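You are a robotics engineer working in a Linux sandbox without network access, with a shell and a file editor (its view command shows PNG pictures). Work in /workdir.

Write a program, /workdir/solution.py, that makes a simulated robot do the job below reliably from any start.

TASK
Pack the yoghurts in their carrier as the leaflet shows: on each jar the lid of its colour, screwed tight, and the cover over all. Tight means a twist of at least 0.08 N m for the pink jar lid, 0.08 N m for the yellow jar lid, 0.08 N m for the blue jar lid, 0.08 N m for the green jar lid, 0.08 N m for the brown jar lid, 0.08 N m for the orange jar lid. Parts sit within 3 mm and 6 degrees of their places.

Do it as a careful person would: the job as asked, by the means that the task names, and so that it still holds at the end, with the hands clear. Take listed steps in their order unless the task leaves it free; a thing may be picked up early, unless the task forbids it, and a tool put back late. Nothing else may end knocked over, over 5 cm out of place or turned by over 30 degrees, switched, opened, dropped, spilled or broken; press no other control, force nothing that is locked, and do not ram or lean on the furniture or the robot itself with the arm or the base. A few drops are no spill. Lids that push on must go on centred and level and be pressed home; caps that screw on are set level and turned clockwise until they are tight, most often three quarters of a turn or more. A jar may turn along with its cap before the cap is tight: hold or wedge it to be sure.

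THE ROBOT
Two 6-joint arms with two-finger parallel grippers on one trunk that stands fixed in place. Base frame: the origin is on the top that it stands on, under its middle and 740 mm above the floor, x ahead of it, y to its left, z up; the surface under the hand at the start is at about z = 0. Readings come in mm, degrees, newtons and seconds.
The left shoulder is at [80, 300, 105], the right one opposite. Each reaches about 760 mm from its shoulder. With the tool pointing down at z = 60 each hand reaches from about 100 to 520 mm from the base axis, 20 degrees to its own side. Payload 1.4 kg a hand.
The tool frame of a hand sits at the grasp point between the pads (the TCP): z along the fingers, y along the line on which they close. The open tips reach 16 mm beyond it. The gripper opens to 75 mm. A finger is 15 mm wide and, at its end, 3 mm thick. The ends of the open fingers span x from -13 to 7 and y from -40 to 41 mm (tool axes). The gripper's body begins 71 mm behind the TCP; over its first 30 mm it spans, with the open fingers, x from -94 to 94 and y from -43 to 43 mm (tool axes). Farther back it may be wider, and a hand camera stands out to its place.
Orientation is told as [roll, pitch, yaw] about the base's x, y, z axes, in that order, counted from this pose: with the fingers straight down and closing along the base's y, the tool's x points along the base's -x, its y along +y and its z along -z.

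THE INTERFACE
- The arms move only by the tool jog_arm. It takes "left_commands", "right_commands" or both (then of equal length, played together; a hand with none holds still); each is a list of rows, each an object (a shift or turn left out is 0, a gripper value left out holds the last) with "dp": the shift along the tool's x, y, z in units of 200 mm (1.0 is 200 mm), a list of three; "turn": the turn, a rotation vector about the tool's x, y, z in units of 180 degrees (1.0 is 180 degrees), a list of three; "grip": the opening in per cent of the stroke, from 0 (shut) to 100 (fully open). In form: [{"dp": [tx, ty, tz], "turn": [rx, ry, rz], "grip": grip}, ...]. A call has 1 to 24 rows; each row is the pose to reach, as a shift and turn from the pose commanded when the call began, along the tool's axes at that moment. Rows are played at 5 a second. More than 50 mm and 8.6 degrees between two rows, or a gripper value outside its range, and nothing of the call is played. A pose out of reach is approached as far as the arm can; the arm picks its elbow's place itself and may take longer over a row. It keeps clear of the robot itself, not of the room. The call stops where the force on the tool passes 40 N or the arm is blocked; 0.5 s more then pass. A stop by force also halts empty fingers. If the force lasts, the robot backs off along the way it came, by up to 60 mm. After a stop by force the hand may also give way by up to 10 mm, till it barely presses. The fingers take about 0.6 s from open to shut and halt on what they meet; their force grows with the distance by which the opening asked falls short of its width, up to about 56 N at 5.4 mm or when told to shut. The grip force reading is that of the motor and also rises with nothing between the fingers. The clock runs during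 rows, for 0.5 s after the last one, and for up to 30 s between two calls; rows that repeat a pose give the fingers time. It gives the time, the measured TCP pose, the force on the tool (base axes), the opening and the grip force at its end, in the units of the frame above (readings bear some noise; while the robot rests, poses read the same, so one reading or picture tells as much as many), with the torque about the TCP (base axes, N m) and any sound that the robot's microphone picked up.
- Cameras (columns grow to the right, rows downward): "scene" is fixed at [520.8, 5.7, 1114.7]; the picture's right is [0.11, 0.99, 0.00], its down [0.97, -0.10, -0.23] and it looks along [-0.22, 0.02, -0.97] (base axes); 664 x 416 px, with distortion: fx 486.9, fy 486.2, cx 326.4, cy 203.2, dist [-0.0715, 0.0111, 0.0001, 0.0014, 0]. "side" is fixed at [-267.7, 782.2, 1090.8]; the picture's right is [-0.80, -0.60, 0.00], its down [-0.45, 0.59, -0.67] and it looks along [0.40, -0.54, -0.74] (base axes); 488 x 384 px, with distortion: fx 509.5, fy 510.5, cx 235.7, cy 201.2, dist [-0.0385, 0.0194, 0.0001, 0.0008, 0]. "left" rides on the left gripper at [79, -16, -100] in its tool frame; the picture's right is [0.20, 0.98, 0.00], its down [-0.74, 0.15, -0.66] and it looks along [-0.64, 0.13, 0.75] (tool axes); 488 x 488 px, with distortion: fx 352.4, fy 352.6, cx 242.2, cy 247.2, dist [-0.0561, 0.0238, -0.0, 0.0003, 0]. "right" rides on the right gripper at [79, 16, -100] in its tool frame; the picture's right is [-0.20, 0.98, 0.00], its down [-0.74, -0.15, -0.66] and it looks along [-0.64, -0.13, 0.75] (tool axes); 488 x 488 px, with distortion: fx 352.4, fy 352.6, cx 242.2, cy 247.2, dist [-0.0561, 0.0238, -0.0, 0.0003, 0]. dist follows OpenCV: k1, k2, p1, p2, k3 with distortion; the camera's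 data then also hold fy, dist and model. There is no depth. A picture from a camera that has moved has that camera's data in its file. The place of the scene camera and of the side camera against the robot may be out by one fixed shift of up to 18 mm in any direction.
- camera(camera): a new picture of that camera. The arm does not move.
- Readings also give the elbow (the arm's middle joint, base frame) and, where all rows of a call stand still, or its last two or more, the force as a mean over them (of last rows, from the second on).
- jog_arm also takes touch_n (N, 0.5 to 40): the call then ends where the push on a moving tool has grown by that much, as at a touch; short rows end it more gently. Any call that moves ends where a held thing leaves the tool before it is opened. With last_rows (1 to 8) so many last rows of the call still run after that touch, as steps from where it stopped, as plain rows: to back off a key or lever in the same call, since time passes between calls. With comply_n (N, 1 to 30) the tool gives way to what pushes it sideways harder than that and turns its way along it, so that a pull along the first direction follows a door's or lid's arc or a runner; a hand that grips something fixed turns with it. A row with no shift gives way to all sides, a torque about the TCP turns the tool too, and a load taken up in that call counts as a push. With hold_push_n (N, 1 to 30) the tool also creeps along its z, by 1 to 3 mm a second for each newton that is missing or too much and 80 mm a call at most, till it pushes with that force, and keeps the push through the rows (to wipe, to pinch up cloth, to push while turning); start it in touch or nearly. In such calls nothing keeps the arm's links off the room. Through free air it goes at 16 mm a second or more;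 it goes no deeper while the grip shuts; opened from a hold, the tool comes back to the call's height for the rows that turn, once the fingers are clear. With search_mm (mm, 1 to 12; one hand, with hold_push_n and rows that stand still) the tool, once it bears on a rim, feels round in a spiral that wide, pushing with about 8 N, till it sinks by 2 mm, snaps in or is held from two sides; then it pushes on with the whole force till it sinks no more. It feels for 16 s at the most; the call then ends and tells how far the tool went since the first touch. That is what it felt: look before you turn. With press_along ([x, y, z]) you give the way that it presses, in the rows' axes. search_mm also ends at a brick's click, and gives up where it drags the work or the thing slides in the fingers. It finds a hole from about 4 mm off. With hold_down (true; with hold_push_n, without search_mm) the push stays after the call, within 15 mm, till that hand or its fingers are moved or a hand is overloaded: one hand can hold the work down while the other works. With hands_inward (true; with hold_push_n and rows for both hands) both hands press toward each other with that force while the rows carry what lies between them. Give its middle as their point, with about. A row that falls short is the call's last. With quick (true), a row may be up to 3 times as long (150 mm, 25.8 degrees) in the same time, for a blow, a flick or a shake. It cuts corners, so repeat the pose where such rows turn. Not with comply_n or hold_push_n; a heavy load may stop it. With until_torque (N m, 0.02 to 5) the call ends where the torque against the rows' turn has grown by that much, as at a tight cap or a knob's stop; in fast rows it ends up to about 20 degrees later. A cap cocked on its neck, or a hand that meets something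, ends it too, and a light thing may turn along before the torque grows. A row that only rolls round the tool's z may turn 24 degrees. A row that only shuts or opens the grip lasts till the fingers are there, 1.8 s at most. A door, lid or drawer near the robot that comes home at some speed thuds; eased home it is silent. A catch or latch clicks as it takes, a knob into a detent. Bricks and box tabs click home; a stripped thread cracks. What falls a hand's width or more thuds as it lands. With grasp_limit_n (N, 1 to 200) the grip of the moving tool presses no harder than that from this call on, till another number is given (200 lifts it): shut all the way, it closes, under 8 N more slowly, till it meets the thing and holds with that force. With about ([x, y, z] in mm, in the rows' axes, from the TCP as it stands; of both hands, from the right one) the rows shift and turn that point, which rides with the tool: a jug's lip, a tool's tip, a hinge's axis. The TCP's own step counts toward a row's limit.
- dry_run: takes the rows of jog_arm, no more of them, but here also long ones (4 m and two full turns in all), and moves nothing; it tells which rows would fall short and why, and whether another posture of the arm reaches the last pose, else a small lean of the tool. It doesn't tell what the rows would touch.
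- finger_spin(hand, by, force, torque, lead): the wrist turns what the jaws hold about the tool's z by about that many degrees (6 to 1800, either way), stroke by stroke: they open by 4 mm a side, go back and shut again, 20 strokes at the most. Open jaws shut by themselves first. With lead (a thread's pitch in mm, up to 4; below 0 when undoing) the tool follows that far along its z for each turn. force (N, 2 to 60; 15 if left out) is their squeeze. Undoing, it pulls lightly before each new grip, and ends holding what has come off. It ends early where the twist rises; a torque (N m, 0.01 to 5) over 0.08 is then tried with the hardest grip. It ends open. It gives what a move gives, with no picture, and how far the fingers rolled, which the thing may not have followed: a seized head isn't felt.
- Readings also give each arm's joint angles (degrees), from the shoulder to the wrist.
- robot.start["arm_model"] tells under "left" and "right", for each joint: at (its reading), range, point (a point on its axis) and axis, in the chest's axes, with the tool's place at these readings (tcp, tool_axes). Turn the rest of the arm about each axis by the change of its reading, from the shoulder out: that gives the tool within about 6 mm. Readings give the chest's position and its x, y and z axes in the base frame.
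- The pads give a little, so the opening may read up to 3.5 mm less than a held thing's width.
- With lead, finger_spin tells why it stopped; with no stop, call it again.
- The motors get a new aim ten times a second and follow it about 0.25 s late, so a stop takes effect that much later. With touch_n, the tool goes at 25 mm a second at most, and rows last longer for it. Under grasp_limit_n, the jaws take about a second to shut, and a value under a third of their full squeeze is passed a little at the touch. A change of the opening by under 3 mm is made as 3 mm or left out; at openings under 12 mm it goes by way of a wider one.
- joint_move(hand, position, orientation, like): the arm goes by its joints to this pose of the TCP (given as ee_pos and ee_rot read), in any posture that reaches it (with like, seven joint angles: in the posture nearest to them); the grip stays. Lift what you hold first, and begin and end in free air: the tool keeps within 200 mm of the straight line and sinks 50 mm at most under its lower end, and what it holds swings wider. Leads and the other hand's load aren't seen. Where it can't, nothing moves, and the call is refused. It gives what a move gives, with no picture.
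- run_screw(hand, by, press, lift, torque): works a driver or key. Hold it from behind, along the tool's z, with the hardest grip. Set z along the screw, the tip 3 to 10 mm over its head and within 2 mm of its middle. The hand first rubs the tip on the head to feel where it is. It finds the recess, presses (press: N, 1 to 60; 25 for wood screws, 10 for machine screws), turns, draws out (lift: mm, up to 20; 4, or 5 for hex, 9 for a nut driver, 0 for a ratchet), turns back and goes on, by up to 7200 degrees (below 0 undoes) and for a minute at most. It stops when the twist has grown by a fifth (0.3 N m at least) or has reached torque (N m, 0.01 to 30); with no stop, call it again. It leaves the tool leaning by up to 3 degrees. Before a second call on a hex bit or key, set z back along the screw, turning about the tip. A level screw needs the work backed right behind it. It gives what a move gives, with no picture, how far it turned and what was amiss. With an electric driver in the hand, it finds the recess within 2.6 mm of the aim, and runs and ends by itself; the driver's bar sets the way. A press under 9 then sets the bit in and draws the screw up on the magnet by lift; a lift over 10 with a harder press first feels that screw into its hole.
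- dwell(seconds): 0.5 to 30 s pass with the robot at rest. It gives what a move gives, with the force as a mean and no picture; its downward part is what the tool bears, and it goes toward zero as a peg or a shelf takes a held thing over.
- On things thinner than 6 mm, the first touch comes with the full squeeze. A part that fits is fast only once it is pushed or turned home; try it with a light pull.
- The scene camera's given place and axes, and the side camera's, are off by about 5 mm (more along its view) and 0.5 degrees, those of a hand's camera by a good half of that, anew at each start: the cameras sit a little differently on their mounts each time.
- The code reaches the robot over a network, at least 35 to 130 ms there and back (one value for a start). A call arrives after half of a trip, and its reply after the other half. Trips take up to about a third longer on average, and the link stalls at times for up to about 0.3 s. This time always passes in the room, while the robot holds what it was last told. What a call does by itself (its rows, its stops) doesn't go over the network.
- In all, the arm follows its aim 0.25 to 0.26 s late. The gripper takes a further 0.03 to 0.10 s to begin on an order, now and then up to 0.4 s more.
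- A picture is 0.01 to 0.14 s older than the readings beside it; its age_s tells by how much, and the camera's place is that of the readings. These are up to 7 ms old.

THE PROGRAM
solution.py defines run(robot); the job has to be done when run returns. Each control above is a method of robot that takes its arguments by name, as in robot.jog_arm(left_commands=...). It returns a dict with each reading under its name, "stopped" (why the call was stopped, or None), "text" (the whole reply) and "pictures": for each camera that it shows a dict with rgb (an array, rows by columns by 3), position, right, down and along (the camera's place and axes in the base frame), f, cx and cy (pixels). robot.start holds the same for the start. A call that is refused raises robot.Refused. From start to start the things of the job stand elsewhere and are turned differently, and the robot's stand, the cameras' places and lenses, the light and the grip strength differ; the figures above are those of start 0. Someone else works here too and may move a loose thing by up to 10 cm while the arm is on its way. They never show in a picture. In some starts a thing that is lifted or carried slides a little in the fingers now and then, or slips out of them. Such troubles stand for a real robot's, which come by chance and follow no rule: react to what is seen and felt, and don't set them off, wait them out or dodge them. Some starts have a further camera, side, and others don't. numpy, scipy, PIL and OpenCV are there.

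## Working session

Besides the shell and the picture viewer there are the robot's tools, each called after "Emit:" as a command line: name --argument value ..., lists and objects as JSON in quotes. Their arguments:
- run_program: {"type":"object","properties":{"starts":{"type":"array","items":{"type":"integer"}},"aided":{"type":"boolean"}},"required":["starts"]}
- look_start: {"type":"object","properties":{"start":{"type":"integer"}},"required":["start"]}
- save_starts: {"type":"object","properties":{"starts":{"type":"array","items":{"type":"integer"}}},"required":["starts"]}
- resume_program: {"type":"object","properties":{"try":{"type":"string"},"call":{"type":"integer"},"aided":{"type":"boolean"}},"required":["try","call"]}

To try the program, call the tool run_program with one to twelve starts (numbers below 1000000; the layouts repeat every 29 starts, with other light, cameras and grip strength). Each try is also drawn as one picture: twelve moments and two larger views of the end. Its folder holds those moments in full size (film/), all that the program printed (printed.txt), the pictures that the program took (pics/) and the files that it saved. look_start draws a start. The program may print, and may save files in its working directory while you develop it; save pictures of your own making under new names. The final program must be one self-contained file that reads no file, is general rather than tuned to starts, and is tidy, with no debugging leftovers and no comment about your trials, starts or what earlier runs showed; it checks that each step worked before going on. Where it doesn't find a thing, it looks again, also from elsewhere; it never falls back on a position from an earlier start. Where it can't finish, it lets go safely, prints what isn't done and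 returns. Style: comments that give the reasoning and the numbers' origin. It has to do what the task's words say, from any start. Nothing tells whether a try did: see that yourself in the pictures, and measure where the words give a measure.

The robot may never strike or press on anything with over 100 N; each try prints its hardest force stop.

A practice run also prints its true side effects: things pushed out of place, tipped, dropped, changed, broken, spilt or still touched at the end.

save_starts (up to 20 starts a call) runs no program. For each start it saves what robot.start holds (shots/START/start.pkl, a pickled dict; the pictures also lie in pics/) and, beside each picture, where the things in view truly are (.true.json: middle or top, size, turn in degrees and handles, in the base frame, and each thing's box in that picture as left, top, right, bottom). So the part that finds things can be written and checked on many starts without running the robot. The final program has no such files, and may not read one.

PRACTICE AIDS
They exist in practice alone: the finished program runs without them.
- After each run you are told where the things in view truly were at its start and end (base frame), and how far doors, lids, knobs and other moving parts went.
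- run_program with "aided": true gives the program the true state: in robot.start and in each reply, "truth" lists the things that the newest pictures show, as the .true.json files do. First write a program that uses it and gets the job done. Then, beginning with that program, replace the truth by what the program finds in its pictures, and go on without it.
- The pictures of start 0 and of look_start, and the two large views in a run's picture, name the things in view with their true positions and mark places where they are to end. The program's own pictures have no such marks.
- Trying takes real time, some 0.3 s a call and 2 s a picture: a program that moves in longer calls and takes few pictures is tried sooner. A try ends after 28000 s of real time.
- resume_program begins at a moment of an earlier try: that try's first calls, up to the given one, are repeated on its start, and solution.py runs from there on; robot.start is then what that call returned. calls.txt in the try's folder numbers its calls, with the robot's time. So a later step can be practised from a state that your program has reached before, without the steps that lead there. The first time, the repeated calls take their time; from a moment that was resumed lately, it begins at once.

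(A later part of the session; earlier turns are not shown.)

Emit:
run_program --starts '[29,30,35,36,37,38,39,41,16]' --aided true

```text
start 29: the program ran to its end; ended at 1193 s after 625 calls; force stops 0; side effects: none; picture: runs/021_start29/film.png
truly, at the start (base frame, mm): yoghurt carrier middle [362.0, 26.0, 30.0], turned -90.0 degrees; pink yoghurt jar middle [169.0, 322.0, 43.0], turned 52.0 degrees; yellow yoghurt jar middle [478.0, -174.0, 50.0], turned 127.0 degrees; blue yoghurt jar middle [310.0, 271.0, 50.0], turned 176.0 degrees; green yoghurt jar middle [499.0, -368.0, 50.0], turned -64.0 degrees; brown yoghurt jar middle [215.0, 80.0, 50.0], turned -50.0 degrees; orange yoghurt jar middle [323.0, -361.0, 50.0], turned -173.0 degrees; carrier cover middle [442.0, 298.0, 56.0], turned -90.0 degrees; pink jar lid middle [525.0, -68.0, 20.0], turned 156.0 degrees; yellow jar lid middle [209.0, -351.0, 20.0], turned -108.0 degrees; blue jar lid middle [203.0, -219.0, 20.0], turned -150.0 degrees; green jar lid middle [553.0, -279.0, 16.0], turned 76.0 degrees; brown jar lid middle [392.0, -137.0, 20.0], turned -3.0 degrees; orange jar lid middle [226.0, -66.0, 20.0], turned 117.0 degrees; yoghurt leaflet middle [682.0, 246.0, 133.0], turned -90.0 degrees; jar board middle [372.0, 26.0, 6.0], turned -90.0 degrees
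truly, at the end (base frame, mm): yoghurt carrier middle [362.0, 26.0, 30.0], turned -90.0 degrees; pink yoghurt jar middle [402.0, 102.0, 56.0], turned 86.0 degrees; yellow yoghurt jar middle [402.0, 26.0, 56.0], turned 176.0 degrees; blue yoghurt jar middle [402.0, -50.0, 56.0], turned 176.0 degrees; green yoghurt jar middle [322.0, 102.0, 56.0], turned 86.0 degrees; brown yoghurt jar middle [322.0, 26.0, 56.0], turned 176.0 degrees; orange yoghurt jar middle [322.0, -50.0, 56.0], turned 176.0 degrees; carrier cover middle [361.0, 27.0, 82.0], turned -90.0 degrees; pink jar lid middle [402.0, 102.0, 88.0], turned 145.0 degrees; yellow jar lid middle [402.0, 26.0, 88.0], turned -26.0 degrees; blue jar lid middle [402.0, -50.0, 88.0], turned 107.0 degrees; green jar lid middle [322.0, 102.0, 88.0], turned 90.0 degrees; brown jar lid middle [322.0, 26.0, 88.0], turned -86.0 degrees; orange jar lid middle [322.0, -50.0, 88.0], turned 102.0 degrees; jar board middle [372.0, 26.0, 6.0], turned -90.0 degrees

start 30: the program ran to its end; ended at 1202 s after 610 calls; force stops 0; side effects: none; picture: runs/021_start30/film.png
truly, at the start (base frame, mm): yoghurt carrier middle [362.0, 26.0, 30.0], turned -90.0 degrees; pink yoghurt jar middle [234.0, 358.0, 50.0], turned 22.0 degrees; yellow yoghurt jar middle [454.0, -226.0, 50.0], turned -179.0 degrees; blue yoghurt jar middle [254.0, 263.0, 50.0], turned 124.0 degrees; green yoghurt jar middle [348.0, -172.0, 50.0], turned 8.0 degrees; brown yoghurt jar middle [158.0, 214.0, 38.0], turned 173.0 degrees; orange yoghurt jar middle [377.0, -411.0, 41.0], turned 151.0 degrees; carrier cover middle [442.0, 298.0, 56.0], turned -90.0 degrees; pink jar lid middle [555.0, 75.0, 16.0], turned 68.0 degrees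; yellow jar lid middle [211.0, -310.0, 20.0], turned 30.0 degrees; blue jar lid middle [220.0, -54.0, 20.0], turned 109.0 degrees; green jar lid middle [556.0, -159.0, 16.0], turned -72.0 degrees; brown jar lid middle [549.0, -271.0, 18.0], turned 56.0 degrees; orange jar lid middle [187.0, -137.0, 15.0], turned -154.0 degrees; jar board middle [372.0, 26.0, 6.0], turned -90.0 degrees; yoghurt leaflet middle [715.0, 245.0, 133.0], turned -90.0 degrees
truly, at the end (base frame, mm): yoghurt carrier middle [362.0, 26.0, 30.0], turned -90.0 degrees; pink yoghurt jar middle [402.0, 102.0, 56.0], turned 86.0 degrees; yellow yoghurt jar middle [402.0, 26.0, 56.0], turned 176.0 degrees; blue yoghurt jar middle [402.0, -50.0, 56.0], turned 176.0 degrees; green yoghurt jar middle [322.0, 102.0, 56.0], turned 86.0 degrees; brown yoghurt jar middle [322.0, 26.0, 56.0], turned 176.0 degrees; orange yoghurt jar middle [322.0, -50.0, 56.0], turned -4.0 degrees; carrier cover middle [362.0, 25.0, 82.0], turned -90.0 degrees; pink jar lid middle [402.0, 102.0, 88.0], turned 16.0 degrees; yellow jar lid middle [402.0, 26.0, 88.0], turned 115.0 degrees; blue jar lid middle [402.0, -50.0, 88.0], turned 127.0 degrees; green jar lid middle [322.0, 102.0, 88.0], turned -35.0 degrees; brown jar lid middle [322.0, 26.0, 88.0], turned 63.0 degrees; orange jar lid middle [322.0, -50.0, 88.0], turned -145.0 degrees; jar board middle [372.0, 26.0, 6.0], turned -90.0 degrees

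start 35: the program ran to its end; ended at 1143 s after 595 calls; force stops 0; side effects: none; picture: runs/021_start35/film.png
truly, at the start (base frame, mm): yoghurt carrier middle [347.0, 37.0, 30.0], turned -86.0 degrees; pink yoghurt jar middle [185.0, 348.0, 50.0], turned -56.0 degrees; yellow yoghurt jar middle [529.0, -195.0, 50.0], turned -133.0 degrees; blue yoghurt jar middle [201.0, 83.0, 50.0], turned -98.0 degrees; green yoghurt jar middle [445.0, -321.0, 50.0], turned 98.0 degrees; brown yoghurt jar middle [191.0, 161.0, 50.0], turned -106.0 degrees; orange yoghurt jar middle [482.0, -63.0, 50.0], turned -112.0 degrees; carrier cover middle [396.0, 335.0, 56.0], turned -80.0 degrees; pink jar lid middle [555.0, -281.0, 18.0], turned -15.0 degrees; yellow jar lid middle [204.0, -64.0, 20.0], turned -18.0 degrees; blue jar lid middle [227.0, -368.0, 17.0], turned 138.0 degrees; green jar lid middle [350.0, -141.0, 20.0], turned 177.0 degrees; brown jar lid middle [348.0, -351.0, 20.0], turned -110.0 degrees; orange jar lid middle [179.0, -148.0, 14.0], turned -176.0 degrees; yoghurt leaflet middle [676.0, 252.0, 133.0], turned -90.0 degrees; jar board middle [357.0, 38.0, 6.0], turned -86.0 degrees
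truly, at the end (base frame, mm): yoghurt carrier middle [347.0, 37.0, 30.0], turned -86.0 degrees; pink yoghurt jar middle [381.0, 115.0, 56.0], turned -90.0 degrees; yellow yoghurt jar middle [387.0, 40.0, 56.0], turned -90.0 degrees; blue yoghurt jar middle [392.0, -36.0, 56.0], turned -179.0 degrees; green yoghurt jar middle [301.0, 110.0, 56.0], turned -180.0 degrees; brown yoghurt jar middle [307.0, 34.0, 56.0], turned -180.0 degrees; orange yoghurt jar middle [312.0, -42.0, 56.0], turned -90.0 degrees; carrier cover middle [346.0, 38.0, 82.0], turned -86.0 degrees; pink jar lid middle [381.0, 115.0, 88.0], turned 100.0 degrees; yellow jar lid middle [387.0, 40.0, 88.0], turned -105.0 degrees; blue jar lid middle [392.0, -36.0, 88.0], turned -133.0 degrees; green jar lid middle [301.0, 110.0, 88.0], turned 161.0 degrees; brown jar lid middle [307.0, 34.0, 88.0], turned -72.0 degrees; orange jar lid middle [312.0, -42.0, 88.0], turned -169.0 degrees; jar board middle [357.0, 38.0, 6.0], turned -86.0 degrees

start 36: the program ran to its end; ended at 1929 s after 1084 calls; force stops 0; side effects: none; picture: runs/021_start36/film.png
truly, at the start (base frame, mm): yoghurt carrier middle [326.0, 50.0, 30.0], turned -94.0 degrees; pink yoghurt jar middle [207.0, 384.0, 50.0], turned 71.0 degrees; yellow yoghurt jar middle [571.0, -110.0, 25.0], turned 93.0 degrees; blue yoghurt jar middle [148.0, 64.0, 38.0], turned 101.0 degrees; green yoghurt jar middle [406.0, -298.0, 50.0], turned -49.0 degrees; brown yoghurt jar middle [184.0, 148.0, 50.0], turned -167.0 degrees; orange yoghurt jar middle [453.0, -190.0, 50.0], turned 71.0 degrees; carrier cover middle [413.0, 361.0, 56.0], turned 150.0 degrees; pink jar lid middle [505.0, -16.0, 20.0], turned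 151.0 degrees; yellow jar lid middle [204.0, -325.0, 20.0], turned -72.0 degrees; blue jar lid middle [150.0, -51.0, 8.0], turned 11.0 degrees; green jar lid middle [532.0, -269.0, 15.0], turned 175.0 degrees; brown jar lid middle [326.0, -262.0, 20.0], turned -90.0 degrees; orange jar lid middle [257.0, -214.0, 20.0], turned -30.0 degrees; jar board middle [347.0, 48.0, 6.0], turned -91.0 degrees; yoghurt leaflet middle [689.0, 248.0, 133.0], turned -91.0 degrees
truly, at the end (base frame, mm): yoghurt carrier middle [326.0, 50.0, 30.0], turned -94.0 degrees; pink yoghurt jar middle [371.0, 123.0, 56.0], turned 173.0 degrees; yellow yoghurt jar middle [366.0, 47.0, 56.0], turned 172.0 degrees; blue yoghurt jar middle [361.0, -29.0, 56.0], turned 82.0 degrees; green yoghurt jar middle [291.0, 128.0, 56.0], turned 82.0 degrees; brown yoghurt jar middle [286.0, 52.0, 56.0], turned -8.0 degrees; orange yoghurt jar middle [281.0, -24.0, 56.0], turned 172.0 degrees; carrier cover middle [327.0, 49.0, 82.0], turned 86.0 degrees; pink jar lid middle [371.0, 123.0, 88.0], turned 129.0 degrees; yellow jar lid middle [366.0, 47.0, 88.0], turned -33.0 degrees; blue jar lid middle [361.0, -29.0, 88.0], turned -142.0 degrees; green jar lid middle [291.0, 128.0, 88.0], turned 122.0 degrees; brown jar lid middle [286.0, 52.0, 88.0], turned -54.0 degrees; orange jar lid middle [281.0, -24.0, 88.0], turned -141.0 degrees; jar board middle [347.0, 48.0, 6.0], turned -91.0 degrees

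start 37: the program ran to its end; ended at 1237 s after 684 calls; force stops 0; side effects: none; picture: runs/021_start37/film.png
truly, at the start (base frame, mm): yoghurt carrier middle [362.0, 26.0, 30.0], turned -90.0 degrees; pink yoghurt jar middle [224.0, 270.0, 50.0], turned 14.0 degrees; yellow yoghurt jar middle [589.0, -294.0, 41.0], turned -174.0 degrees; blue yoghurt jar middle [238.0, 122.0, 50.0], turned 87.0 degrees; green yoghurt jar middle [466.0, -212.0, 50.0], turned 105.0 degrees; brown yoghurt jar middle [175.0, 193.0, 38.0], turned 86.0 degrees; orange yoghurt jar middle [523.0, 6.0, 50.0], turned -144.0 degrees; carrier cover middle [392.0, 292.0, 56.0], turned 89.0 degrees; pink jar lid middle [363.0, -144.0, 20.0], turned 115.0 degrees; yellow jar lid middle [192.0, -346.0, 16.0], turned 17.0 degrees; blue jar lid middle [196.0, 54.0, 18.0], turned 83.0 degrees; green jar lid middle [555.0, -70.0, 16.0], turned 99.0 degrees; brown jar lid middle [510.0, -392.0, 15.0], turned -163.0 degrees; orange jar lid middle [195.0, -114.0, 17.0], turned -47.0 degrees; jar board middle [372.0, 26.0, 6.0], turned -90.0 degrees; yoghurt leaflet middle [710.0, 250.0, 133.0], turned -88.0 degrees
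truly, at the end (base frame, mm): yoghurt carrier middle [362.0, 26.0, 30.0], turned -90.0 degrees; pink yoghurt jar middle [402.0, 102.0, 56.0], turned -4.0 degrees; yellow yoghurt jar middle [402.0, 26.0, 56.0], turned 176.0 degrees; blue yoghurt jar middle [402.0, -50.0, 56.0], turned 86.0 degrees; green yoghurt jar middle [322.0, 102.0, 56.0], turned 86.0 degrees; brown yoghurt jar middle [322.0, 26.0, 56.0], turned 86.0 degrees; orange yoghurt jar middle [322.0, -50.0, 56.0], turned -94.0 degrees; carrier cover middle [362.0, 27.0, 82.0], turned 90.0 degrees; pink jar lid middle [402.0, 102.0, 88.0], turned 66.0 degrees; yellow jar lid middle [402.0, 26.0, 88.0], turned -154.0 degrees; blue jar lid middle [402.0, -50.0, 88.0], turned -66.0 degrees; green jar lid middle [322.0, 102.0, 88.0], turned 106.0 degrees; brown jar lid middle [322.0, 26.0, 88.0], turned -121.0 degrees; orange jar lid middle [322.0, -50.0, 88.0], turned -60.0 degrees; jar board middle [372.0, 26.0, 6.0], turned -90.0 degrees

start 38: the program ran to its end; ended at 1452 s after 773 calls; force stops 0; side effects: none; picture: runs/021_start38/film.png
truly, at the start (base frame, mm): yoghurt carrier middle [488.0, 96.0, 30.0], turned -95.0 degrees; pink yoghurt jar middle [172.0, 403.0, 25.0], turned -76.0 degrees; yellow yoghurt jar middle [520.0, -73.0, 50.0], turned 52.0 degrees; blue yoghurt jar middle [261.0, 162.0, 50.0], turned -70.0 degrees; green yoghurt jar middle [438.0, -62.0, 50.0], turned 169.0 degrees; brown yoghurt jar middle [307.0, 430.0, 50.0], turned -127.0 degrees; orange yoghurt jar middle [535.0, -163.0, 50.0], turned 47.0 degrees; carrier cover middle [446.0, 365.0, 56.0], turned 94.0 degrees; pink jar lid middle [448.0, -227.0, 20.0], turned 138.0 degrees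; yellow jar lid middle [203.0, -171.0, 17.0], turned -6.0 degrees; blue jar lid middle [259.0, 28.0, 20.0], turned -56.0 degrees; green jar lid middle [553.0, -248.0, 18.0], turned 112.0 degrees; brown jar lid middle [328.0, -368.0, 15.0], turned -134.0 degrees; orange jar lid middle [313.0, -286.0, 20.0], turned -9.0 degrees; jar board middle [392.0, 45.0, 6.0], turned -93.0 degrees; yoghurt leaflet middle [701.0, 244.0, 133.0], turned -90.0 degrees
truly, at the end (base frame, mm): yoghurt carrier middle [488.0, 96.0, 30.0], turned -95.0 degrees; pink yoghurt jar middle [534.0, 169.0, 56.0], turned 82.0 degrees; yellow yoghurt jar middle [528.0, 93.0, 56.0], turned -98.0 degrees; blue yoghurt jar middle [522.0, 17.0, 56.0], turned -8.0 degrees; green yoghurt jar middle [455.0, 175.0, 56.0], turned -98.0 degrees; brown yoghurt jar middle [448.0, 100.0, 56.0], turned 172.0 degrees; orange yoghurt jar middle [442.0, 24.0, 56.0], turned 82.0 degrees; carrier cover middle [489.0, 95.0, 82.0], turned 85.0 degrees; pink jar lid middle [534.0, 169.0, 88.0], turned 59.0 degrees; yellow jar lid middle [528.0, 93.0, 88.0], turned 38.0 degrees; blue jar lid middle [522.0, 17.0, 88.0], turned -16.0 degrees; green jar lid middle [455.0, 175.0, 88.0], turned 53.0 degrees; brown jar lid middle [448.0, 100.0, 88.0], turned -93.0 degrees; orange jar lid middle [442.0, 24.0, 88.0], turned 65.0 degrees; jar board middle [392.0, 45.0, 6.0], turned -93.0 degrees

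start 39: the program ran to its end; ended at 1538 s after 816 calls; force stops 0; side effects: none; picture: runs/021_start39/film.png
truly, at the start (base frame, mm): yoghurt carrier middle [362.0, 57.0, 30.0], turned -90.0 degrees; pink yoghurt jar middle [167.0, 311.0, 38.0], turned 74.0 degrees; yellow yoghurt jar middle [444.0, -230.0, 50.0], turned -58.0 degrees; blue yoghurt jar middle [139.0, 436.0, 25.0], turned -180.0 degrees; green yoghurt jar middle [586.0, -159.0, 39.0], turned 165.0 degrees; brown yoghurt jar middle [291.0, 252.0, 50.0], turned -67.0 degrees; orange yoghurt jar middle [442.0, -148.0, 50.0], turned -6.0 degrees; carrier cover middle [421.0, 375.0, 56.0], turned -89.0 degrees; pink jar lid middle [511.0, 7.0, 20.0], turned 177.0 degrees; yellow jar lid middle [253.0, -272.0, 20.0], turned 163.0 degrees; blue jar lid middle [184.0, -268.0, 15.0], turned -94.0 degrees; green jar lid middle [333.0, -243.0, 20.0], turned 167.0 degrees; brown jar lid middle [554.0, -341.0, 15.0], turned -106.0 degrees; orange jar lid middle [191.0, -179.0, 16.0], turned -147.0 degrees; jar board middle [372.0, 57.0, 6.0], turned -90.0 degrees; yoghurt leaflet middle [701.0, 244.0, 133.0], turned -90.0 degrees
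truly, at the end (base frame, mm): yoghurt carrier middle [362.0, 56.0, 30.0], turned -90.0 degrees; pink yoghurt jar middle [402.0, 132.0, 56.0], turned -94.0 degrees; yellow yoghurt jar middle [402.0, 56.0, 56.0], turned -94.0 degrees; blue yoghurt jar middle [402.0, -20.0, 56.0], turned -94.0 degrees; green yoghurt jar middle [322.0, 133.0, 56.0], turned 86.0 degrees; brown yoghurt jar middle [322.0, 57.0, 56.0], turned 176.0 degrees; orange yoghurt jar middle [322.0, -19.0, 56.0], turned -94.0 degrees; carrier cover middle [363.0, 56.0, 82.0], turned -90.0 degrees; pink jar lid middle [402.0, 132.0, 88.0], turned 174.0 degrees; yellow jar lid middle [402.0, 56.0, 88.0], turned -159.0 degrees; blue jar lid middle [402.0, -20.0, 88.0], turned 43.0 degrees; green jar lid middle [322.0, 133.0, 88.0], turned -155.0 degrees; brown jar lid middle [322.0, 57.0, 88.0], turned -50.0 degrees; orange jar lid middle [322.0, -19.0, 88.0], turned -145.0 degrees; jar board middle [372.0, 57.0, 6.0], turned -90.0 degrees

start 41: the program ran to its end; ended at 1230 s after 645 calls; force stops 0; side effects: none; picture: runs/021_start41/film.png
truly, at the start (base frame, mm): yoghurt carrier middle [362.0, 26.0, 30.0], turned -90.0 degrees; pink yoghurt jar middle [302.0, 258.0, 50.0], turned -130.0 degrees; yellow yoghurt jar middle [429.0, -235.0, 50.0], turned 71.0 degrees; blue yoghurt jar middle [171.0, 170.0, 38.0], turned -150.0 degrees; green yoghurt jar middle [432.0, -403.0, 42.0], turned -89.0 degrees; brown yoghurt jar middle [178.0, 371.0, 44.0], turned -131.0 degrees; orange yoghurt jar middle [444.0, -150.0, 50.0], turned 13.0 degrees; carrier cover middle [471.0, 323.0, 56.0], turned 85.0 degrees; pink jar lid middle [534.0, -243.0, 20.0], turned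 -6.0 degrees; yellow jar lid middle [297.0, -248.0, 20.0], turned 129.0 degrees; blue jar lid middle [183.0, 85.0, 15.0], turned -60.0 degrees; green jar lid middle [493.0, -70.0, 20.0], turned 86.0 degrees; brown jar lid middle [360.0, -365.0, 20.0], turned 24.0 degrees; orange jar lid middle [165.0, -181.0, 8.0], turned -17.0 degrees; jar board middle [372.0, 26.0, 6.0], turned -90.0 degrees; yoghurt leaflet middle [701.0, 244.0, 133.0], turned -90.0 degrees
truly, at the end (base frame, mm): yoghurt carrier middle [362.0, 26.0, 30.0], turned -90.0 degrees; pink yoghurt jar middle [402.0, 102.0, 56.0], turned 176.0 degrees; yellow yoghurt jar middle [402.0, 26.0, 56.0], turned 86.0 degrees; blue yoghurt jar middle [402.0, -50.0, 56.0], turned 176.0 degrees; green yoghurt jar middle [322.0, 102.0, 56.0], turned -4.0 degrees; brown yoghurt jar middle [322.0, 26.0, 56.0], turned -4.0 degrees; orange yoghurt jar middle [322.0, -50.0, 56.0], turned 86.0 degrees; carrier cover middle [362.0, 26.0, 82.0], turned 90.0 degrees; pink jar lid middle [402.0, 102.0, 88.0], turned -100.0 degrees; yellow jar lid middle [402.0, 26.0, 88.0], turned 132.0 degrees; blue jar lid middle [402.0, -50.0, 88.0], turned 164.0 degrees; green jar lid middle [322.0, 102.0, 88.0], turned 58.0 degrees; brown jar lid middle [322.0, 26.0, 88.0], turned 19.0 degrees; orange jar lid middle [322.0, -50.0, 88.0], turned -174.0 degrees; jar board middle [372.0, 26.0, 6.0], turned -90.0 degrees

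start 16: the program ran to its end; ended at 1326 s after 683 calls; force stops 0; side effects: none; picture: runs/021_start16/film.png
truly, at the start (base frame, mm): yoghurt carrier middle [362.0, 26.0, 30.0], turned -90.0 degrees; pink yoghurt jar middle [205.0, 202.0, 50.0], turned -118.0 degrees; yellow yoghurt jar middle [540.0, -327.0, 50.0], turned 165.0 degrees; blue yoghurt jar middle [203.0, -2.0, 50.0], turned 109.0 degrees; green yoghurt jar middle [483.0, -151.0, 50.0], turned -65.0 degrees; brown yoghurt jar middle [143.0, 362.0, 25.0], turned 97.0 degrees; orange yoghurt jar middle [586.0, -254.0, 41.0], turned 64.0 degrees; carrier cover middle [442.0, 298.0, 56.0], turned -90.0 degrees; pink jar lid middle [549.0, 27.0, 18.0], turned -119.0 degrees; yellow jar lid middle [247.0, -341.0, 20.0], turned 134.0 degrees; blue jar lid middle [163.0, -93.0, 8.0], turned 37.0 degrees; green jar lid middle [372.0, -244.0, 20.0], turned -90.0 degrees; brown jar lid middle [402.0, -324.0, 20.0], turned -33.0 degrees; orange jar lid middle [247.0, -137.0, 20.0], turned 166.0 degrees; jar board middle [372.0, 26.0, 6.0], turned -90.0 degrees; yoghurt leaflet middle [701.0, 244.0, 133.0], turned -90.0 degrees
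truly, at the end (base frame, mm): yoghurt carrier middle [362.0, 26.0, 30.0], turned -90.0 degrees; pink yoghurt jar middle [402.0, 102.0, 56.0], turned 86.0 degrees; yellow yoghurt jar middle [402.0, 26.0, 56.0], turned -94.0 degrees; blue yoghurt jar middle [402.0, -50.0, 56.0], turned 86.0 degrees; green yoghurt jar middle [322.0, 102.0, 56.0], turned -4.0 degrees; brown yoghurt jar middle [322.0, 26.0, 56.0], turned 176.0 degrees; orange yoghurt jar middle [322.0, -50.0, 56.0], turned 176.0 degrees; carrier cover middle [362.0, 26.0, 82.0], turned -90.0 degrees; pink jar lid middle [402.0, 102.0, 88.0], turned 133.0 degrees; yellow jar lid middle [402.0, 26.0, 88.0], turned -158.0 degrees; blue jar lid middle [402.0, -50.0, 88.0], turned -113.0 degrees; green jar lid middle [322.0, 102.0, 88.0], turned -153.0 degrees; brown jar lid middle [322.0, 26.0, 88.0], turned -16.0 degrees; orange jar lid middle [322.0, -50.0, 88.0], turned 63.0 degrees; jar board middle [372.0, 26.0, 6.0], turned -90.0 degrees
```

```bash
cd /workdir && ls && wc -l src/*.py && ls runs | tail -20
```

```text
__pycache__
a1.py
a10.py
a11.py
a12.py
a13.py
a14.py
a15.py
a16.py
a17.py
a18.py
a19.py
a2.py
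a20.py
a21.py
a22.py
a23.py
a24.py
a3.py
a4.py
a5.py
a6.py
a7.py
a8.py
a9.py
b1.py
b10.py
b11.py
b12.py
b13.py
b14.py
b15.py
b16.py
b17.py
b18.py
b19.py
b2.py
b20.py
b21.py
b22.py
b23.py
b24.py
b25.py
b26.py
b27.py
b28.py
b29.py
b3.py
b30.py
b31.py
b32.py
b33.py
b34.py
b35.py
b36.py
b37.py
b4.py
b5.py
b6.py
b7.py
b8.py
b9.py
build.sh
cal.pkl
col.pkl
cov.pkl
cov2.pkl
dev
dl.py
dryrows.pkl
ed.py
exp
h2.pkl
held13.pkl
heldset.py
hl.py
jars.pkl
jl.py
lib0.py
m200.png
m201.png
m202.png
m203.png
m204.png
m205.png
m206.png
m207.png
m208.png
m209.png
m210.png
m211.png
m212.png
m213.png
m214.png
m215.png
m216.png
m217.png
m218.png
m219.png
m220.png
m221.png
m222.png
m223.png
mkcov.py
mkh2.py
mkheld.py
mkjars.py
mkposes.py
mkresume.py
mkroutes.py
mock.py
mont.py
o1.txt
o2.txt
pics
poses.pkl
routes.pkl
runs
shots
solution.py
src
src_v1
src_v2
start0
t1.py
t10.py
t11.py
t12.py
t13.py
t14.py
t15.py
t16.py
t2.py
t3.py
t4.py
t5.py
t6.py
t6b.py
t7.py
t8.py
t9.py
v
    12 src/00_head.py
   130 src/10_geometry.py
   307 src/20_room.py
   242 src/30_arm.py
   282 src/40_view.py
   141 src/45_carrier.py
   268 src/50_pots.py
   141 src/55_table.py
   251 src/60_plan.py
   172 src/70_look.py
   292 src/75_track.py
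   434 src/80_pack.py
  2672 total
017_start25
018_start5
019_start11
019_start17
019_start2
019_start23
019_start27
019_start28
019_start3
019_start5
020_start11
021_start16
021_start29
021_start30
021_start35
021_start36
021_start37
021_start38
021_start39
021_start41
```

```bash
cd /workdir && cat src/80_pack.py
```

```text
# ---------------------------------------------------------------- doing the job

RIM = {'jar': 30., 'lid': 10.5, 'cover': 10.}   # how high over its seat each kind stands if it misses the opening
ENTRY = {'jar': 18., 'lid': 0., 'cover': -4.}   # the height first aimed at: the soft arm then pushes with 5 N at most
STUCK = {'jar': 25., 'lid': 7.5, 'cover': 4.}   # a lid that has gone over the neck rests on the thread, at 4.5
STALL = .15                                     # N m; a stroke stops when the torque has grown by this much
FIRM = .17                                      # N m; the 0.08 that the task asks for, plus the wrist's own friction
THREAD = 455.                                   # as measured, a lid gets tight after so many degrees
STROKE = np.arange(3.75, 180, 7.5)              # the turns of a stroke's rows; the first step also takes up the lag
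EMPTY = 6.                                      # fingers closer than this hold nothing


def thread_height(lid):
    return max(1 - lid.turned / THREAD, 0) * (LID_LOOSE - LID_TIGHT)


def succeeds(step, *arguments):
    """A fit to a useless picture can also fail in the arithmetic, and that is a setback like any other."""
    try:
        step(*arguments)
    except (Trouble, ArithmeticError, LookupError, ValueError, cv2.error) as trouble:
        print(trouble)
        return False
    return True


class Packer(Tracker):
    """Brings each thing to its seat, looking before every step and checking after it."""

    def seat(self, thing):
        return self.carrier.at @ seat_of(thing)

    def height(self, arm):
        """How high over its seat the held thing is."""
        return (inv(self.seat(arm.held)) @ arm.tool @ arm.grip)[2, 3]

    def is_seated(self, thing, at):
        """A jar that is not home is off by a centimetre or more, and one on its head shows its band that much too
        low. If the cover is not home, a corner of it stands that much too high."""
        off = inv(self.seat(thing)) @ at
        if thing is self.cover:
            return norm(off[:2, 3]) < 7 and off[2, 3] + abs(off[2, :2]) @ COVER_HALF[:2] < 6
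        return norm(off[:2, 3]) < 8 and abs(off[2, 3]) < 6 and tilt(off) < 8

    def check_surroundings(self, place):
        for thing in self.room.things:
            if thing.doubted and thing.at is not None and min(p.distance(place) for p in thing.prisms()) < 170:
                raise Trouble(f'the {thing.name} is not where it was')

    def check_carrier(self, view):
        if not self.track_carrier(view):
            self.carrier.doubt()
        if self.carrier.doubted:
            raise Trouble('the carrier is not where it was')

    def holder(self, thing):
        return next((arm for arm in self.arms if arm.held is thing), None)

    def check_hold(self, arm, squarely=True):
        """A thing that was taken askew, or has slid to its neck, can still be carried and set down."""
        thing = arm.held
        if arm.width < EMPTY:
            raise Trouble(f'the {thing.name} is not in the hand')
        if not arm.holds_squarely and squarely:
            raise Trouble(f'the {thing.name} is not held squarely')
        if arm.holds_squarely and thing.askew(arm.grip) > 4:
            arm.grip = thing.squared(arm.grip)

    def release(self, arm, opening):
        thing, at = arm.held, arm.tool @ arm.grip
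        arm.set_opening(opening)
        arm.held, thing.at = None, at

    def shut(self, arm, thing):
        grip = inv(arm.tool) @ thing.at
        arm.set_opening(0, grasp_limit_n=GRASPS[thing.kind].force)
        arm.held, arm.grip, thing.at = thing, shift(y=-grip[1, 3]) @ grip, None         # shutting has centred it
        if not arm.holds_squarely and (thing.askew(grip) < 5 or arm.width < 44):
            self.release(arm, opening_for(thing, grip))
            thing.doubted = thing.seat is None
            raise Trouble(f'the fingers did not shut on the {thing.name} as they should')
        self.check_hold(arm, False)

    def grasp(self, arm, thing, grasp):
        """Takes the hand from the standoff to its grasp and shuts it there. The last look may have shown that there
        is less room than was planned for, and then the grasp gives way a little."""
        aside, back, pitch = changes = combinations((0, -3, 3), (0, 2), (0, -5, 5))
        tools = thing.at @ grasp @ shift(0, aside, -back) @ turn(1, pitch)
        costs = way_costs(self.room, arm, thing, tools, BACKING_OUT[:2], opening_for(thing, inv(grasp)))
        if np.isinf(costs.min()):
            raise Trouble(f'the way to the {thing.name} is not free')
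        arm.steer(tools[np.argmin(costs + 1.2 * np.count_nonzero(changes, 0))])
        self.shut(arm, thing)

    def take(self, arm, thing, grasp, views):
        self.travel(arm, arm.solve(thing.at @ grasp @ shift(z=-STANDOFF)), opening_for(thing, inv(grasp)))
        for leeway in 10, 5:
            before, views = thing.at, views + [self.shoot(arm)]
            if not self.track(thing, views) or norm((thing.at - before)[:3, 3]) > leeway:
                thing.doubt()
            self.check_surroundings(before[:3, 3])
            arm.steer(thing.at @ grasp @ shift(z=-30), 4)
        self.grasp(arm, thing, grasp)
        if thing is self.cover:
            arm.nudge(z=50, step=8)
        else:
            arm.nudge(z=12, step=6)
            arm.straight(arm.forward(arm.q_aim) @ shift(z=12 - STANDOFF))
        view = self.look_at_load(arm)
        if view and thing.kind == 'jar':
            arm.grip = inv(view.tool) @ self.weigh_mouth(thing, view.tool @ arm.grip, [view])

    def look_at_load(self, arm):
        """Gives the view, if it shows the held lid or jar well."""
        self.check_hold(arm, False)
        view = None if arm.has_cover else self.shoot(arm)
        return view if view and self.track_held(view) else None

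    def let_go(self, arm, opening):
        """Eases the strain in the soft arm first, or the hand would jump as it opens."""
        arm.held.doubts = 0
        arm.straight(arm.tool)
        self.release(arm, opening)
        arm.straight(arm.tool @ shift(z=-STANDOFF))

    def set_down(self, arm, at):
        thing = arm.held
        self.travel(arm, arm.solve(shift(z=8) @ at @ inv(arm.grip) @ shift(z=10 - STANDOFF)))
        self.look_at_load(arm)
        self.check_surroundings(at[:3, 3])
        arm.steer(shift(z=14) @ at @ inv(arm.grip))
        arm.nudge(z=-24 if thing.kind == 'jar' else -20, step=5)        # a jar's weight has to leave the arm too
        self.let_go(arm, opening_for(thing, arm.grip))
        thing.at = at

    def watch_cover(self, holder, guess):
        """The cover fills the picture of the hand that holds it, so the other arm looks at it and the carrier,
        from another side in each attempt. Once the cover is down it hides the carrier."""
        watcher = next(arm for arm in self.arms if arm is not holder)
        seat = self.seat(self.cover)[:3, 3]
        views = [] if watcher.parked else [self.shoot(watcher)]
        for _ in range(3):
            if not views:
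                views = self.look_closely(seat + 15 * UP, self.cover, self.watched_from, watcher)
                self.watched_from += [view.at[:3, 3] for view in views]
            if views:
                if guess[2, 3] > seat[2] + 40:
                    self.check_carrier(views[0])
                at = self.track_cover(views.pop(), guess, holder.tool if holder.held else None)
                if at is not None:
                    return at
        raise Trouble('the cover was not seen over the carrier')

    def look_at_work(self, arm):
        """One picture shows both the held thing and the carrier, so that the errors of the arm that takes it cancel."""
        self.check_hold(arm)
        if arm.has_cover:
            arm.grip = inv(arm.tool) @ self.watch_cover(arm, arm.tool @ arm.grip)
        else:
            view = self.shoot(arm)
            self.track_held(view)
            self.check_carrier(view)

    def over_seat(self, arm, turned, height):
        """The tool's pose when it holds its thing so high over the seat, and turned so far against it."""
        return self.seat(arm.held) @ shift(z=height) @ turn(2, turned) @ inv(arm.grip)

    def approach(self, arm, turned):
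        """Brings the held thing over its seat, with a look at the carrier from a safe height first."""
        hover = HOVER[arm.held.kind]
        lookouts = raised(arm.solve(self.over_seat(arm, turned, hover)), np.arange(2, 24, 2))
        good = (altitude(arm, lookouts, arm.load()) > SAFE_HEIGHT + 4) & (arm.slack(lookouts) > 0)
        self.travel(arm, lookouts[np.argmax(good)])
        self.look_at_work(arm)
        self.move(arm, arm.solve(self.over_seat(arm, turned, hover)))
        self.line_up(arm, turned, hover)

    def line_up(self, arm, turned, height):
        """What is left after this is small enough to be put right on the way down."""
        for _ in range(3):
            arm.settle(self.over_seat(arm, turned, height))
            self.look_at_work(arm)
            off = untwist(inv(self.over_seat(arm, turned, height) @ arm.grip) @ arm.tool @ arm.grip)
            if norm(off[:2]) < 3 and norm(off[3:]) < 2:
                return

    def sink(self, arm, turned, height):
        arm.glide([self.over_seat(arm, turned, z) for z in np.linspace(self.height(arm), height, 4)])

    def feel_round(self, arm):
        """Rubs the thing round on the rim. The circles are wide, as friction keeps it some 5 mm behind its aim."""
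        share = np.arange(1, 49) / 48
        radius, way = 10 * np.sin(np.pi * share), 4 * 2 * np.pi * share
        middle = pose(p=(arm.tool @ arm.grip)[:3, 3])
        moves = shift(radius * np.cos(way), radius * np.sin(way)) @ turn(2, .25 * radius * np.sin(2.5 * way))
        q = arm.solve(middle @ moves @ inv(middle) @ arm.forward(arm.q_aim))
        if np.isfinite(q).all():
            arm.follow_rows(arm.clamp(q))

    def insert(self, arm, turned):
        thing = arm.held
        self.sink(arm, turned, ENTRY[thing.kind])
        if self.height(arm) > STUCK[thing.kind]:
            self.feel_round(arm)
        if self.height(arm) > STUCK[thing.kind] and not arm.has_cover:
            raise Trouble(f'the {thing.name} stands on the rim')

    def seat_jar(self, arm, turned):
        jar = arm.held
        self.insert(arm, turned)
        arm.nudge(z=-self.height(arm) - 6, step=5)
        if self.height(arm) > 5:                # it may have slid down in the fingers
            self.look_at_work(arm)
        if self.height(arm) > 5:
            raise Trouble(f'the {jar.name} sticks in its pocket')
        self.let_go(arm, 62)
        view = self.shoot(arm)
        self.track_carrier(view)
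        jar.at = self.seat(jar) @ turn(2, turned)
        if refit(jar, jar.at, [view], staying_near(jar.at, 1.5, 1), self.in_the_way(jar), (3, 2, 1))[1] < .4:
            jar.doubted = True
            raise Trouble(f'the {jar.name} is not seen in its pocket')
        jar.seat = seat_of(jar)

    def seat_cover(self, arm, turned):
        self.insert(arm, turned)
        self.look_at_work(arm)
        if not self.is_seated(self.cover, arm.tool @ arm.grip):
            self.feel_round(arm)
            self.look_at_work(arm)
        if not self.is_seated(self.cover, arm.tool @ arm.grip):
            raise Trouble('the cover is not down on the carrier')
        self.let_go(arm, FULL_OPENING)
        self.cover.at = self.watch_cover(arm, self.cover.at)
        if not self.is_seated(self.cover, self.cover.at):
            raise Trouble('the cover did not stay down')
        self.cover.seat = seat_of(self.cover)

    def arc(self, arm, lid, start, angles):
        """Joint angles that take the tool from a pose clockwise round a lid's axis, as far as there is room."""
        seat = self.seat(lid)
        tools = seat @ turn(2, -angles) @ inv(seat) @ start
        q = arm.solve(tools)
        gap = self.room.clearance(arm, q, GRASPS['lid'].opening, ignore=[lid, self.jars[lid.colour]])
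        return q[np.cumprod((gap > 0) & (arm.slack(arm.solve(tools @ shift(z=-STANDOFF))) > -1)) > 0]

    def stroke(self, arm):
        """The rows of a clockwise stroke. It aims 3 mm low, to push lightly and to follow the lid down its thread."""
        seat = self.seat(arm.held)
        start = inv(seat) @ arm.tool
        start[:3, 3] -= (*(start @ arm.grip)[:2, 3], 3)
        return self.arc(arm, arm.held, seat @ start, STROKE)

    def swing_back(self, arm):
        """Opens the fingers, goes back round the lid and takes it again."""
        lid, grasp = arm.held, inv(arm.grip)
        middle = inv(self.seat(lid)) @ arm.tool @ arm.grip
        expected = thread_height(lid)
        lid.at = self.seat(lid) @ shift(z=np.clip(middle[2, 3], expected - 2, expected + 2)) @ turn(2, heading(middle))
        q = self.arc(arm, lid, lid.at @ grasp, -STROKE[STROKE < 60 + max(THREAD - lid.turned, 0)])
        arm.held = None
        arm.set_opening(GRASPS['lid'].opening)
        if len(q) < 4:
            raise Trouble(f'there is no room to turn the {lid.name}')
        lid.at = lid.at @ turn(2, STROKE[len(q) - 1])
        arm.follow_rows(q)
        arm.steer(lid.at @ grasp, 2.5)
        self.shut(arm, lid)

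    def tighten(self, arm):
        """Turns the lid until it resists firmly at the end of two strokes in a row. The wrist's friction can feign a
        stop, so only short strokes that run to their end count. They can't harm the thread, as the pads slip at about
        0.25 N m. A lid that resists well before the thread's end has to do so again in a fresh grip."""
        lid, firm, stopped = arm.held, 0, None
        for _ in range(30):
            short = stopped or firm
            if len(self.stroke(arm)) < (2 if short else 4) or firm == 2:
                self.swing_back(arm)
            q, before = self.stroke(arm), arm.tool
            if len(q) < 2:
                break
            stopped = arm.play(q[[0, 1, 1]]) if short else arm.play(q, until_torque=STALL)
            lid.turned += wrap(-heading(arm.tool @ inv(before)) - 90, 360) + 90
            self.check_hold(arm)
            firm = firm + 1 if not stopped and arm.reading('wrist_torque')[2] > FIRM else 0
            if firm > (1 if lid.turned > THREAD - 30 else 3):
                lid.tight = True
                return self.let_go(arm, GRASPS['lid'].opening)
            if lid.turned > 2 * THREAD:
                lid.seat, lid.turned = None, 0.
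                raise Trouble(f'the {lid.name} does not catch on its thread')
        raise Trouble(f'the {lid.name} does not get tight')

    def seat_lid(self, arm, turned):
        self.insert(arm, turned)
        arm.held.seat = seat_of(arm.held)
        self.tighten(arm)

    def regrip_lid(self, lid):
        """Takes a lid that is on its jar in the way that allows the longest stroke."""
        options, grasps = [], GRASPS['lid']
        for arm in self.arms:
            costs = way_costs(self.room, arm, lid, variants(lid, self.seat(lid)[None], grasps.poses)[0], BACKING_OUT,
                              grasps.opening)
            costs += grasps.costs[:, None] + 4 * crowding(stroke_steps(costs), 12) + arm.parked
            grasp, turned = np.unravel_index(np.argmin(costs), costs.shape)
            options.append((costs.min(), arm, variants(lid, pose()[None], grasps.poses)[0, grasp, turned]))
        _, arm, grasp = min(options, key=lambda option: option[0])
        self.travel(arm, arm.solve(self.seat(lid) @ grasp @ shift(z=-STANDOFF)), grasps.opening)
        self.check_carrier(self.shoot(arm))
        lid.at = self.seat(lid) @ shift(z=thread_height(lid))
        self.grasp(arm, lid, grasp)
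        return arm

    def fetch(self, plan):
        """Takes a thing from where it lies, after a look by the arm that is to take it and from another side."""
        thing = plan.thing
        arm, grasp = plan.pick() or (None, None)
        camera = [] if arm is None else [(thing.at @ grasp @ shift(z=-STANDOFF) @ told_eye(arm.side))[:3, 3]]
        views = self.locate(thing, arm, camera)
        choice = plan.pick()
        if choice is not None:
            thing.tried.append((choice[0], thing.at @ choice[1]))
            self.take(choice[0], thing, choice[1], views)
            thing.tried.clear()
        return choice and choice[0]

    def deliver(self, arm, plan, may_pack):
        thing, (packs, at) = arm.held, plan.place(arm, may_pack and arm.holds_squarely)
        if at is None:
            raise Trouble(f'there is no place for the {thing.name}')
        if not packs:
            return self.set_down(arm, at)
        turned = heading(inv(self.seat(thing)) @ at)
        self.approach(arm, turned)
        {'jar': self.seat_jar, 'lid': self.seat_lid, 'cover': self.seat_cover}[thing.kind](arm, turned)

    def make_room(self, thing, setbacks):
        """Sets aside a loose thing without which this one could be taken."""
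        loose = [other for other in self.room.things if other not in (thing, self.carrier) and other.seat is None
                 and other.at is not None and norm((other.at - thing.at)[:3, 3]) < 260]
        for other in sorted(loose, key=lambda other: norm((other.at - thing.at)[:3, 3])):
            at, other.at = other.at, None
            helps = Plan(self.room, thing, self.seat(thing)).pick()
            other.at = at
            plan = Plan(self.room, other, None, setbacks, thing.at[:3, 3])
            if helps and plan.pick() and self.fetch(plan):
                return self.deliver(self.holder(other), plan, False)
        raise Trouble(f'there is no way to take the {thing.name}')

    def empty_hands(self, setbacks, but=None):
        for arm in self.arms:
            if arm.held not in (None, but):
                self.deliver(arm, Plan(self.room, arm.held, None, setbacks), False)

    def back_off(self, arm):
        """After trouble the hand rises. It first lets go of a lid that is on its thread, which would take the jar
        along, and opens if it has lost its load."""
        thing = arm.held
        if thing and thing.seat is not None:
            self.release(arm, GRASPS[thing.kind].opening)
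        elif thing:
            arm.set_opening(0, grasp_limit_n=GRASPS[thing.kind].force)
            if arm.width < EMPTY:
                self.release(arm, 40)
                thing.at[2, 3], thing.doubted, thing.evidence = min(thing.at[2, 3], 60), True, 0.
        start, shares = arm.tool, np.array([.3, .6, 1])
        if altitude(arm, arm.q, arm.load()) < SAFE_HEIGHT:
            for up, back in ([(68, 0)] if arm.has_cover else []) + (
                    [(40, 0), (25, 20), (0, 40)] if arm.held else [(0, 45), (20, 25), (30, 0)]):
                q = arm.solve(shift(z=up * shares) @ start @ shift(z=-back * shares))
                if (arm.slack(q) > 0).all():
                    return arm.play(arm.rows_along([arm.q_aim, arm.solve(start), *q], 12))

    def persist(self, step, done, attempts):
        """Repeats a step, which is told the number of setbacks so far, until something is done."""
        setbacks = 0
        for _ in range(attempts):
            if not done() and not succeeds(step, setbacks):
                setbacks += 1
                for arm in self.arms:
                    succeeds(self.back_off, arm)

    def advance(self, thing, setbacks):
        """Does whatever comes next on a thing's way into the carrier."""
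        self.review()
        self.empty_hands(setbacks, but=thing)
        if thing.seat is not None:
            return self.tighten(self.regrip_lid(thing))
        arm = self.holder(thing)
        if not arm and thing.at is None:
            self.locate(thing)
        if not arm and thing.kind != 'lid' and self.is_seated(thing, thing.at):
            thing.seat = seat_of(thing)
            return
        plan = Plan(self.room, thing, self.seat(thing), setbacks)
        thing.misses = thing.misses + 1 if arm else 0
        arm = arm or self.fetch(plan)
        if not arm:
            return self.make_room(thing, setbacks)
        self.deliver(arm, plan, thing.misses < (6 if arm.has_cover else 3))        # then a fresh grip may help

    def pack(self, thing):
        thing.losses = 0
        self.persist(lambda setbacks: self.advance(thing, setbacks), lambda: thing.done or thing.losses > 1, 14)
        self.carrier.doubts = 0

    def pack_all(self):
        """In the leaflet's order: the jars, their lids, the cover. What fails gets a second chance before the next
        stage, as it may be easier once its neighbours are gone."""
        for stage in self.jars, self.lids:
            for thing in 2 * list(stage.values()):
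                if not thing.done and (stage is self.jars or self.jars[thing.colour].done):
                    self.pack(thing)
        if all(lid.done for lid in self.lids.values()):
            self.pack(self.cover)

    def finish(self):
        """Leaves the hands empty and out of the way."""
        self.persist(self.empty_hands, lambda: len(self.free_arms()) == len(self.arms), 6)
        for arm in self.free_arms():
            self.persist(lambda _: self.park(arm), lambda: arm.parked, 3)


def run(robot):
    packer = Packer(robot)
    packer.persist(lambda _: packer.survey(), lambda: packer.room.board is not None, 2)
    if packer.room.board is not None:
        packer.pack_all()
    packer.finish()
    undone = [thing.name for thing in (*packer.jars.values(), *packer.lids.values(), packer.cover) if not thing.done]
    print('Not done: ' + ', '.join(undone) if undone else 'All is packed.')
```

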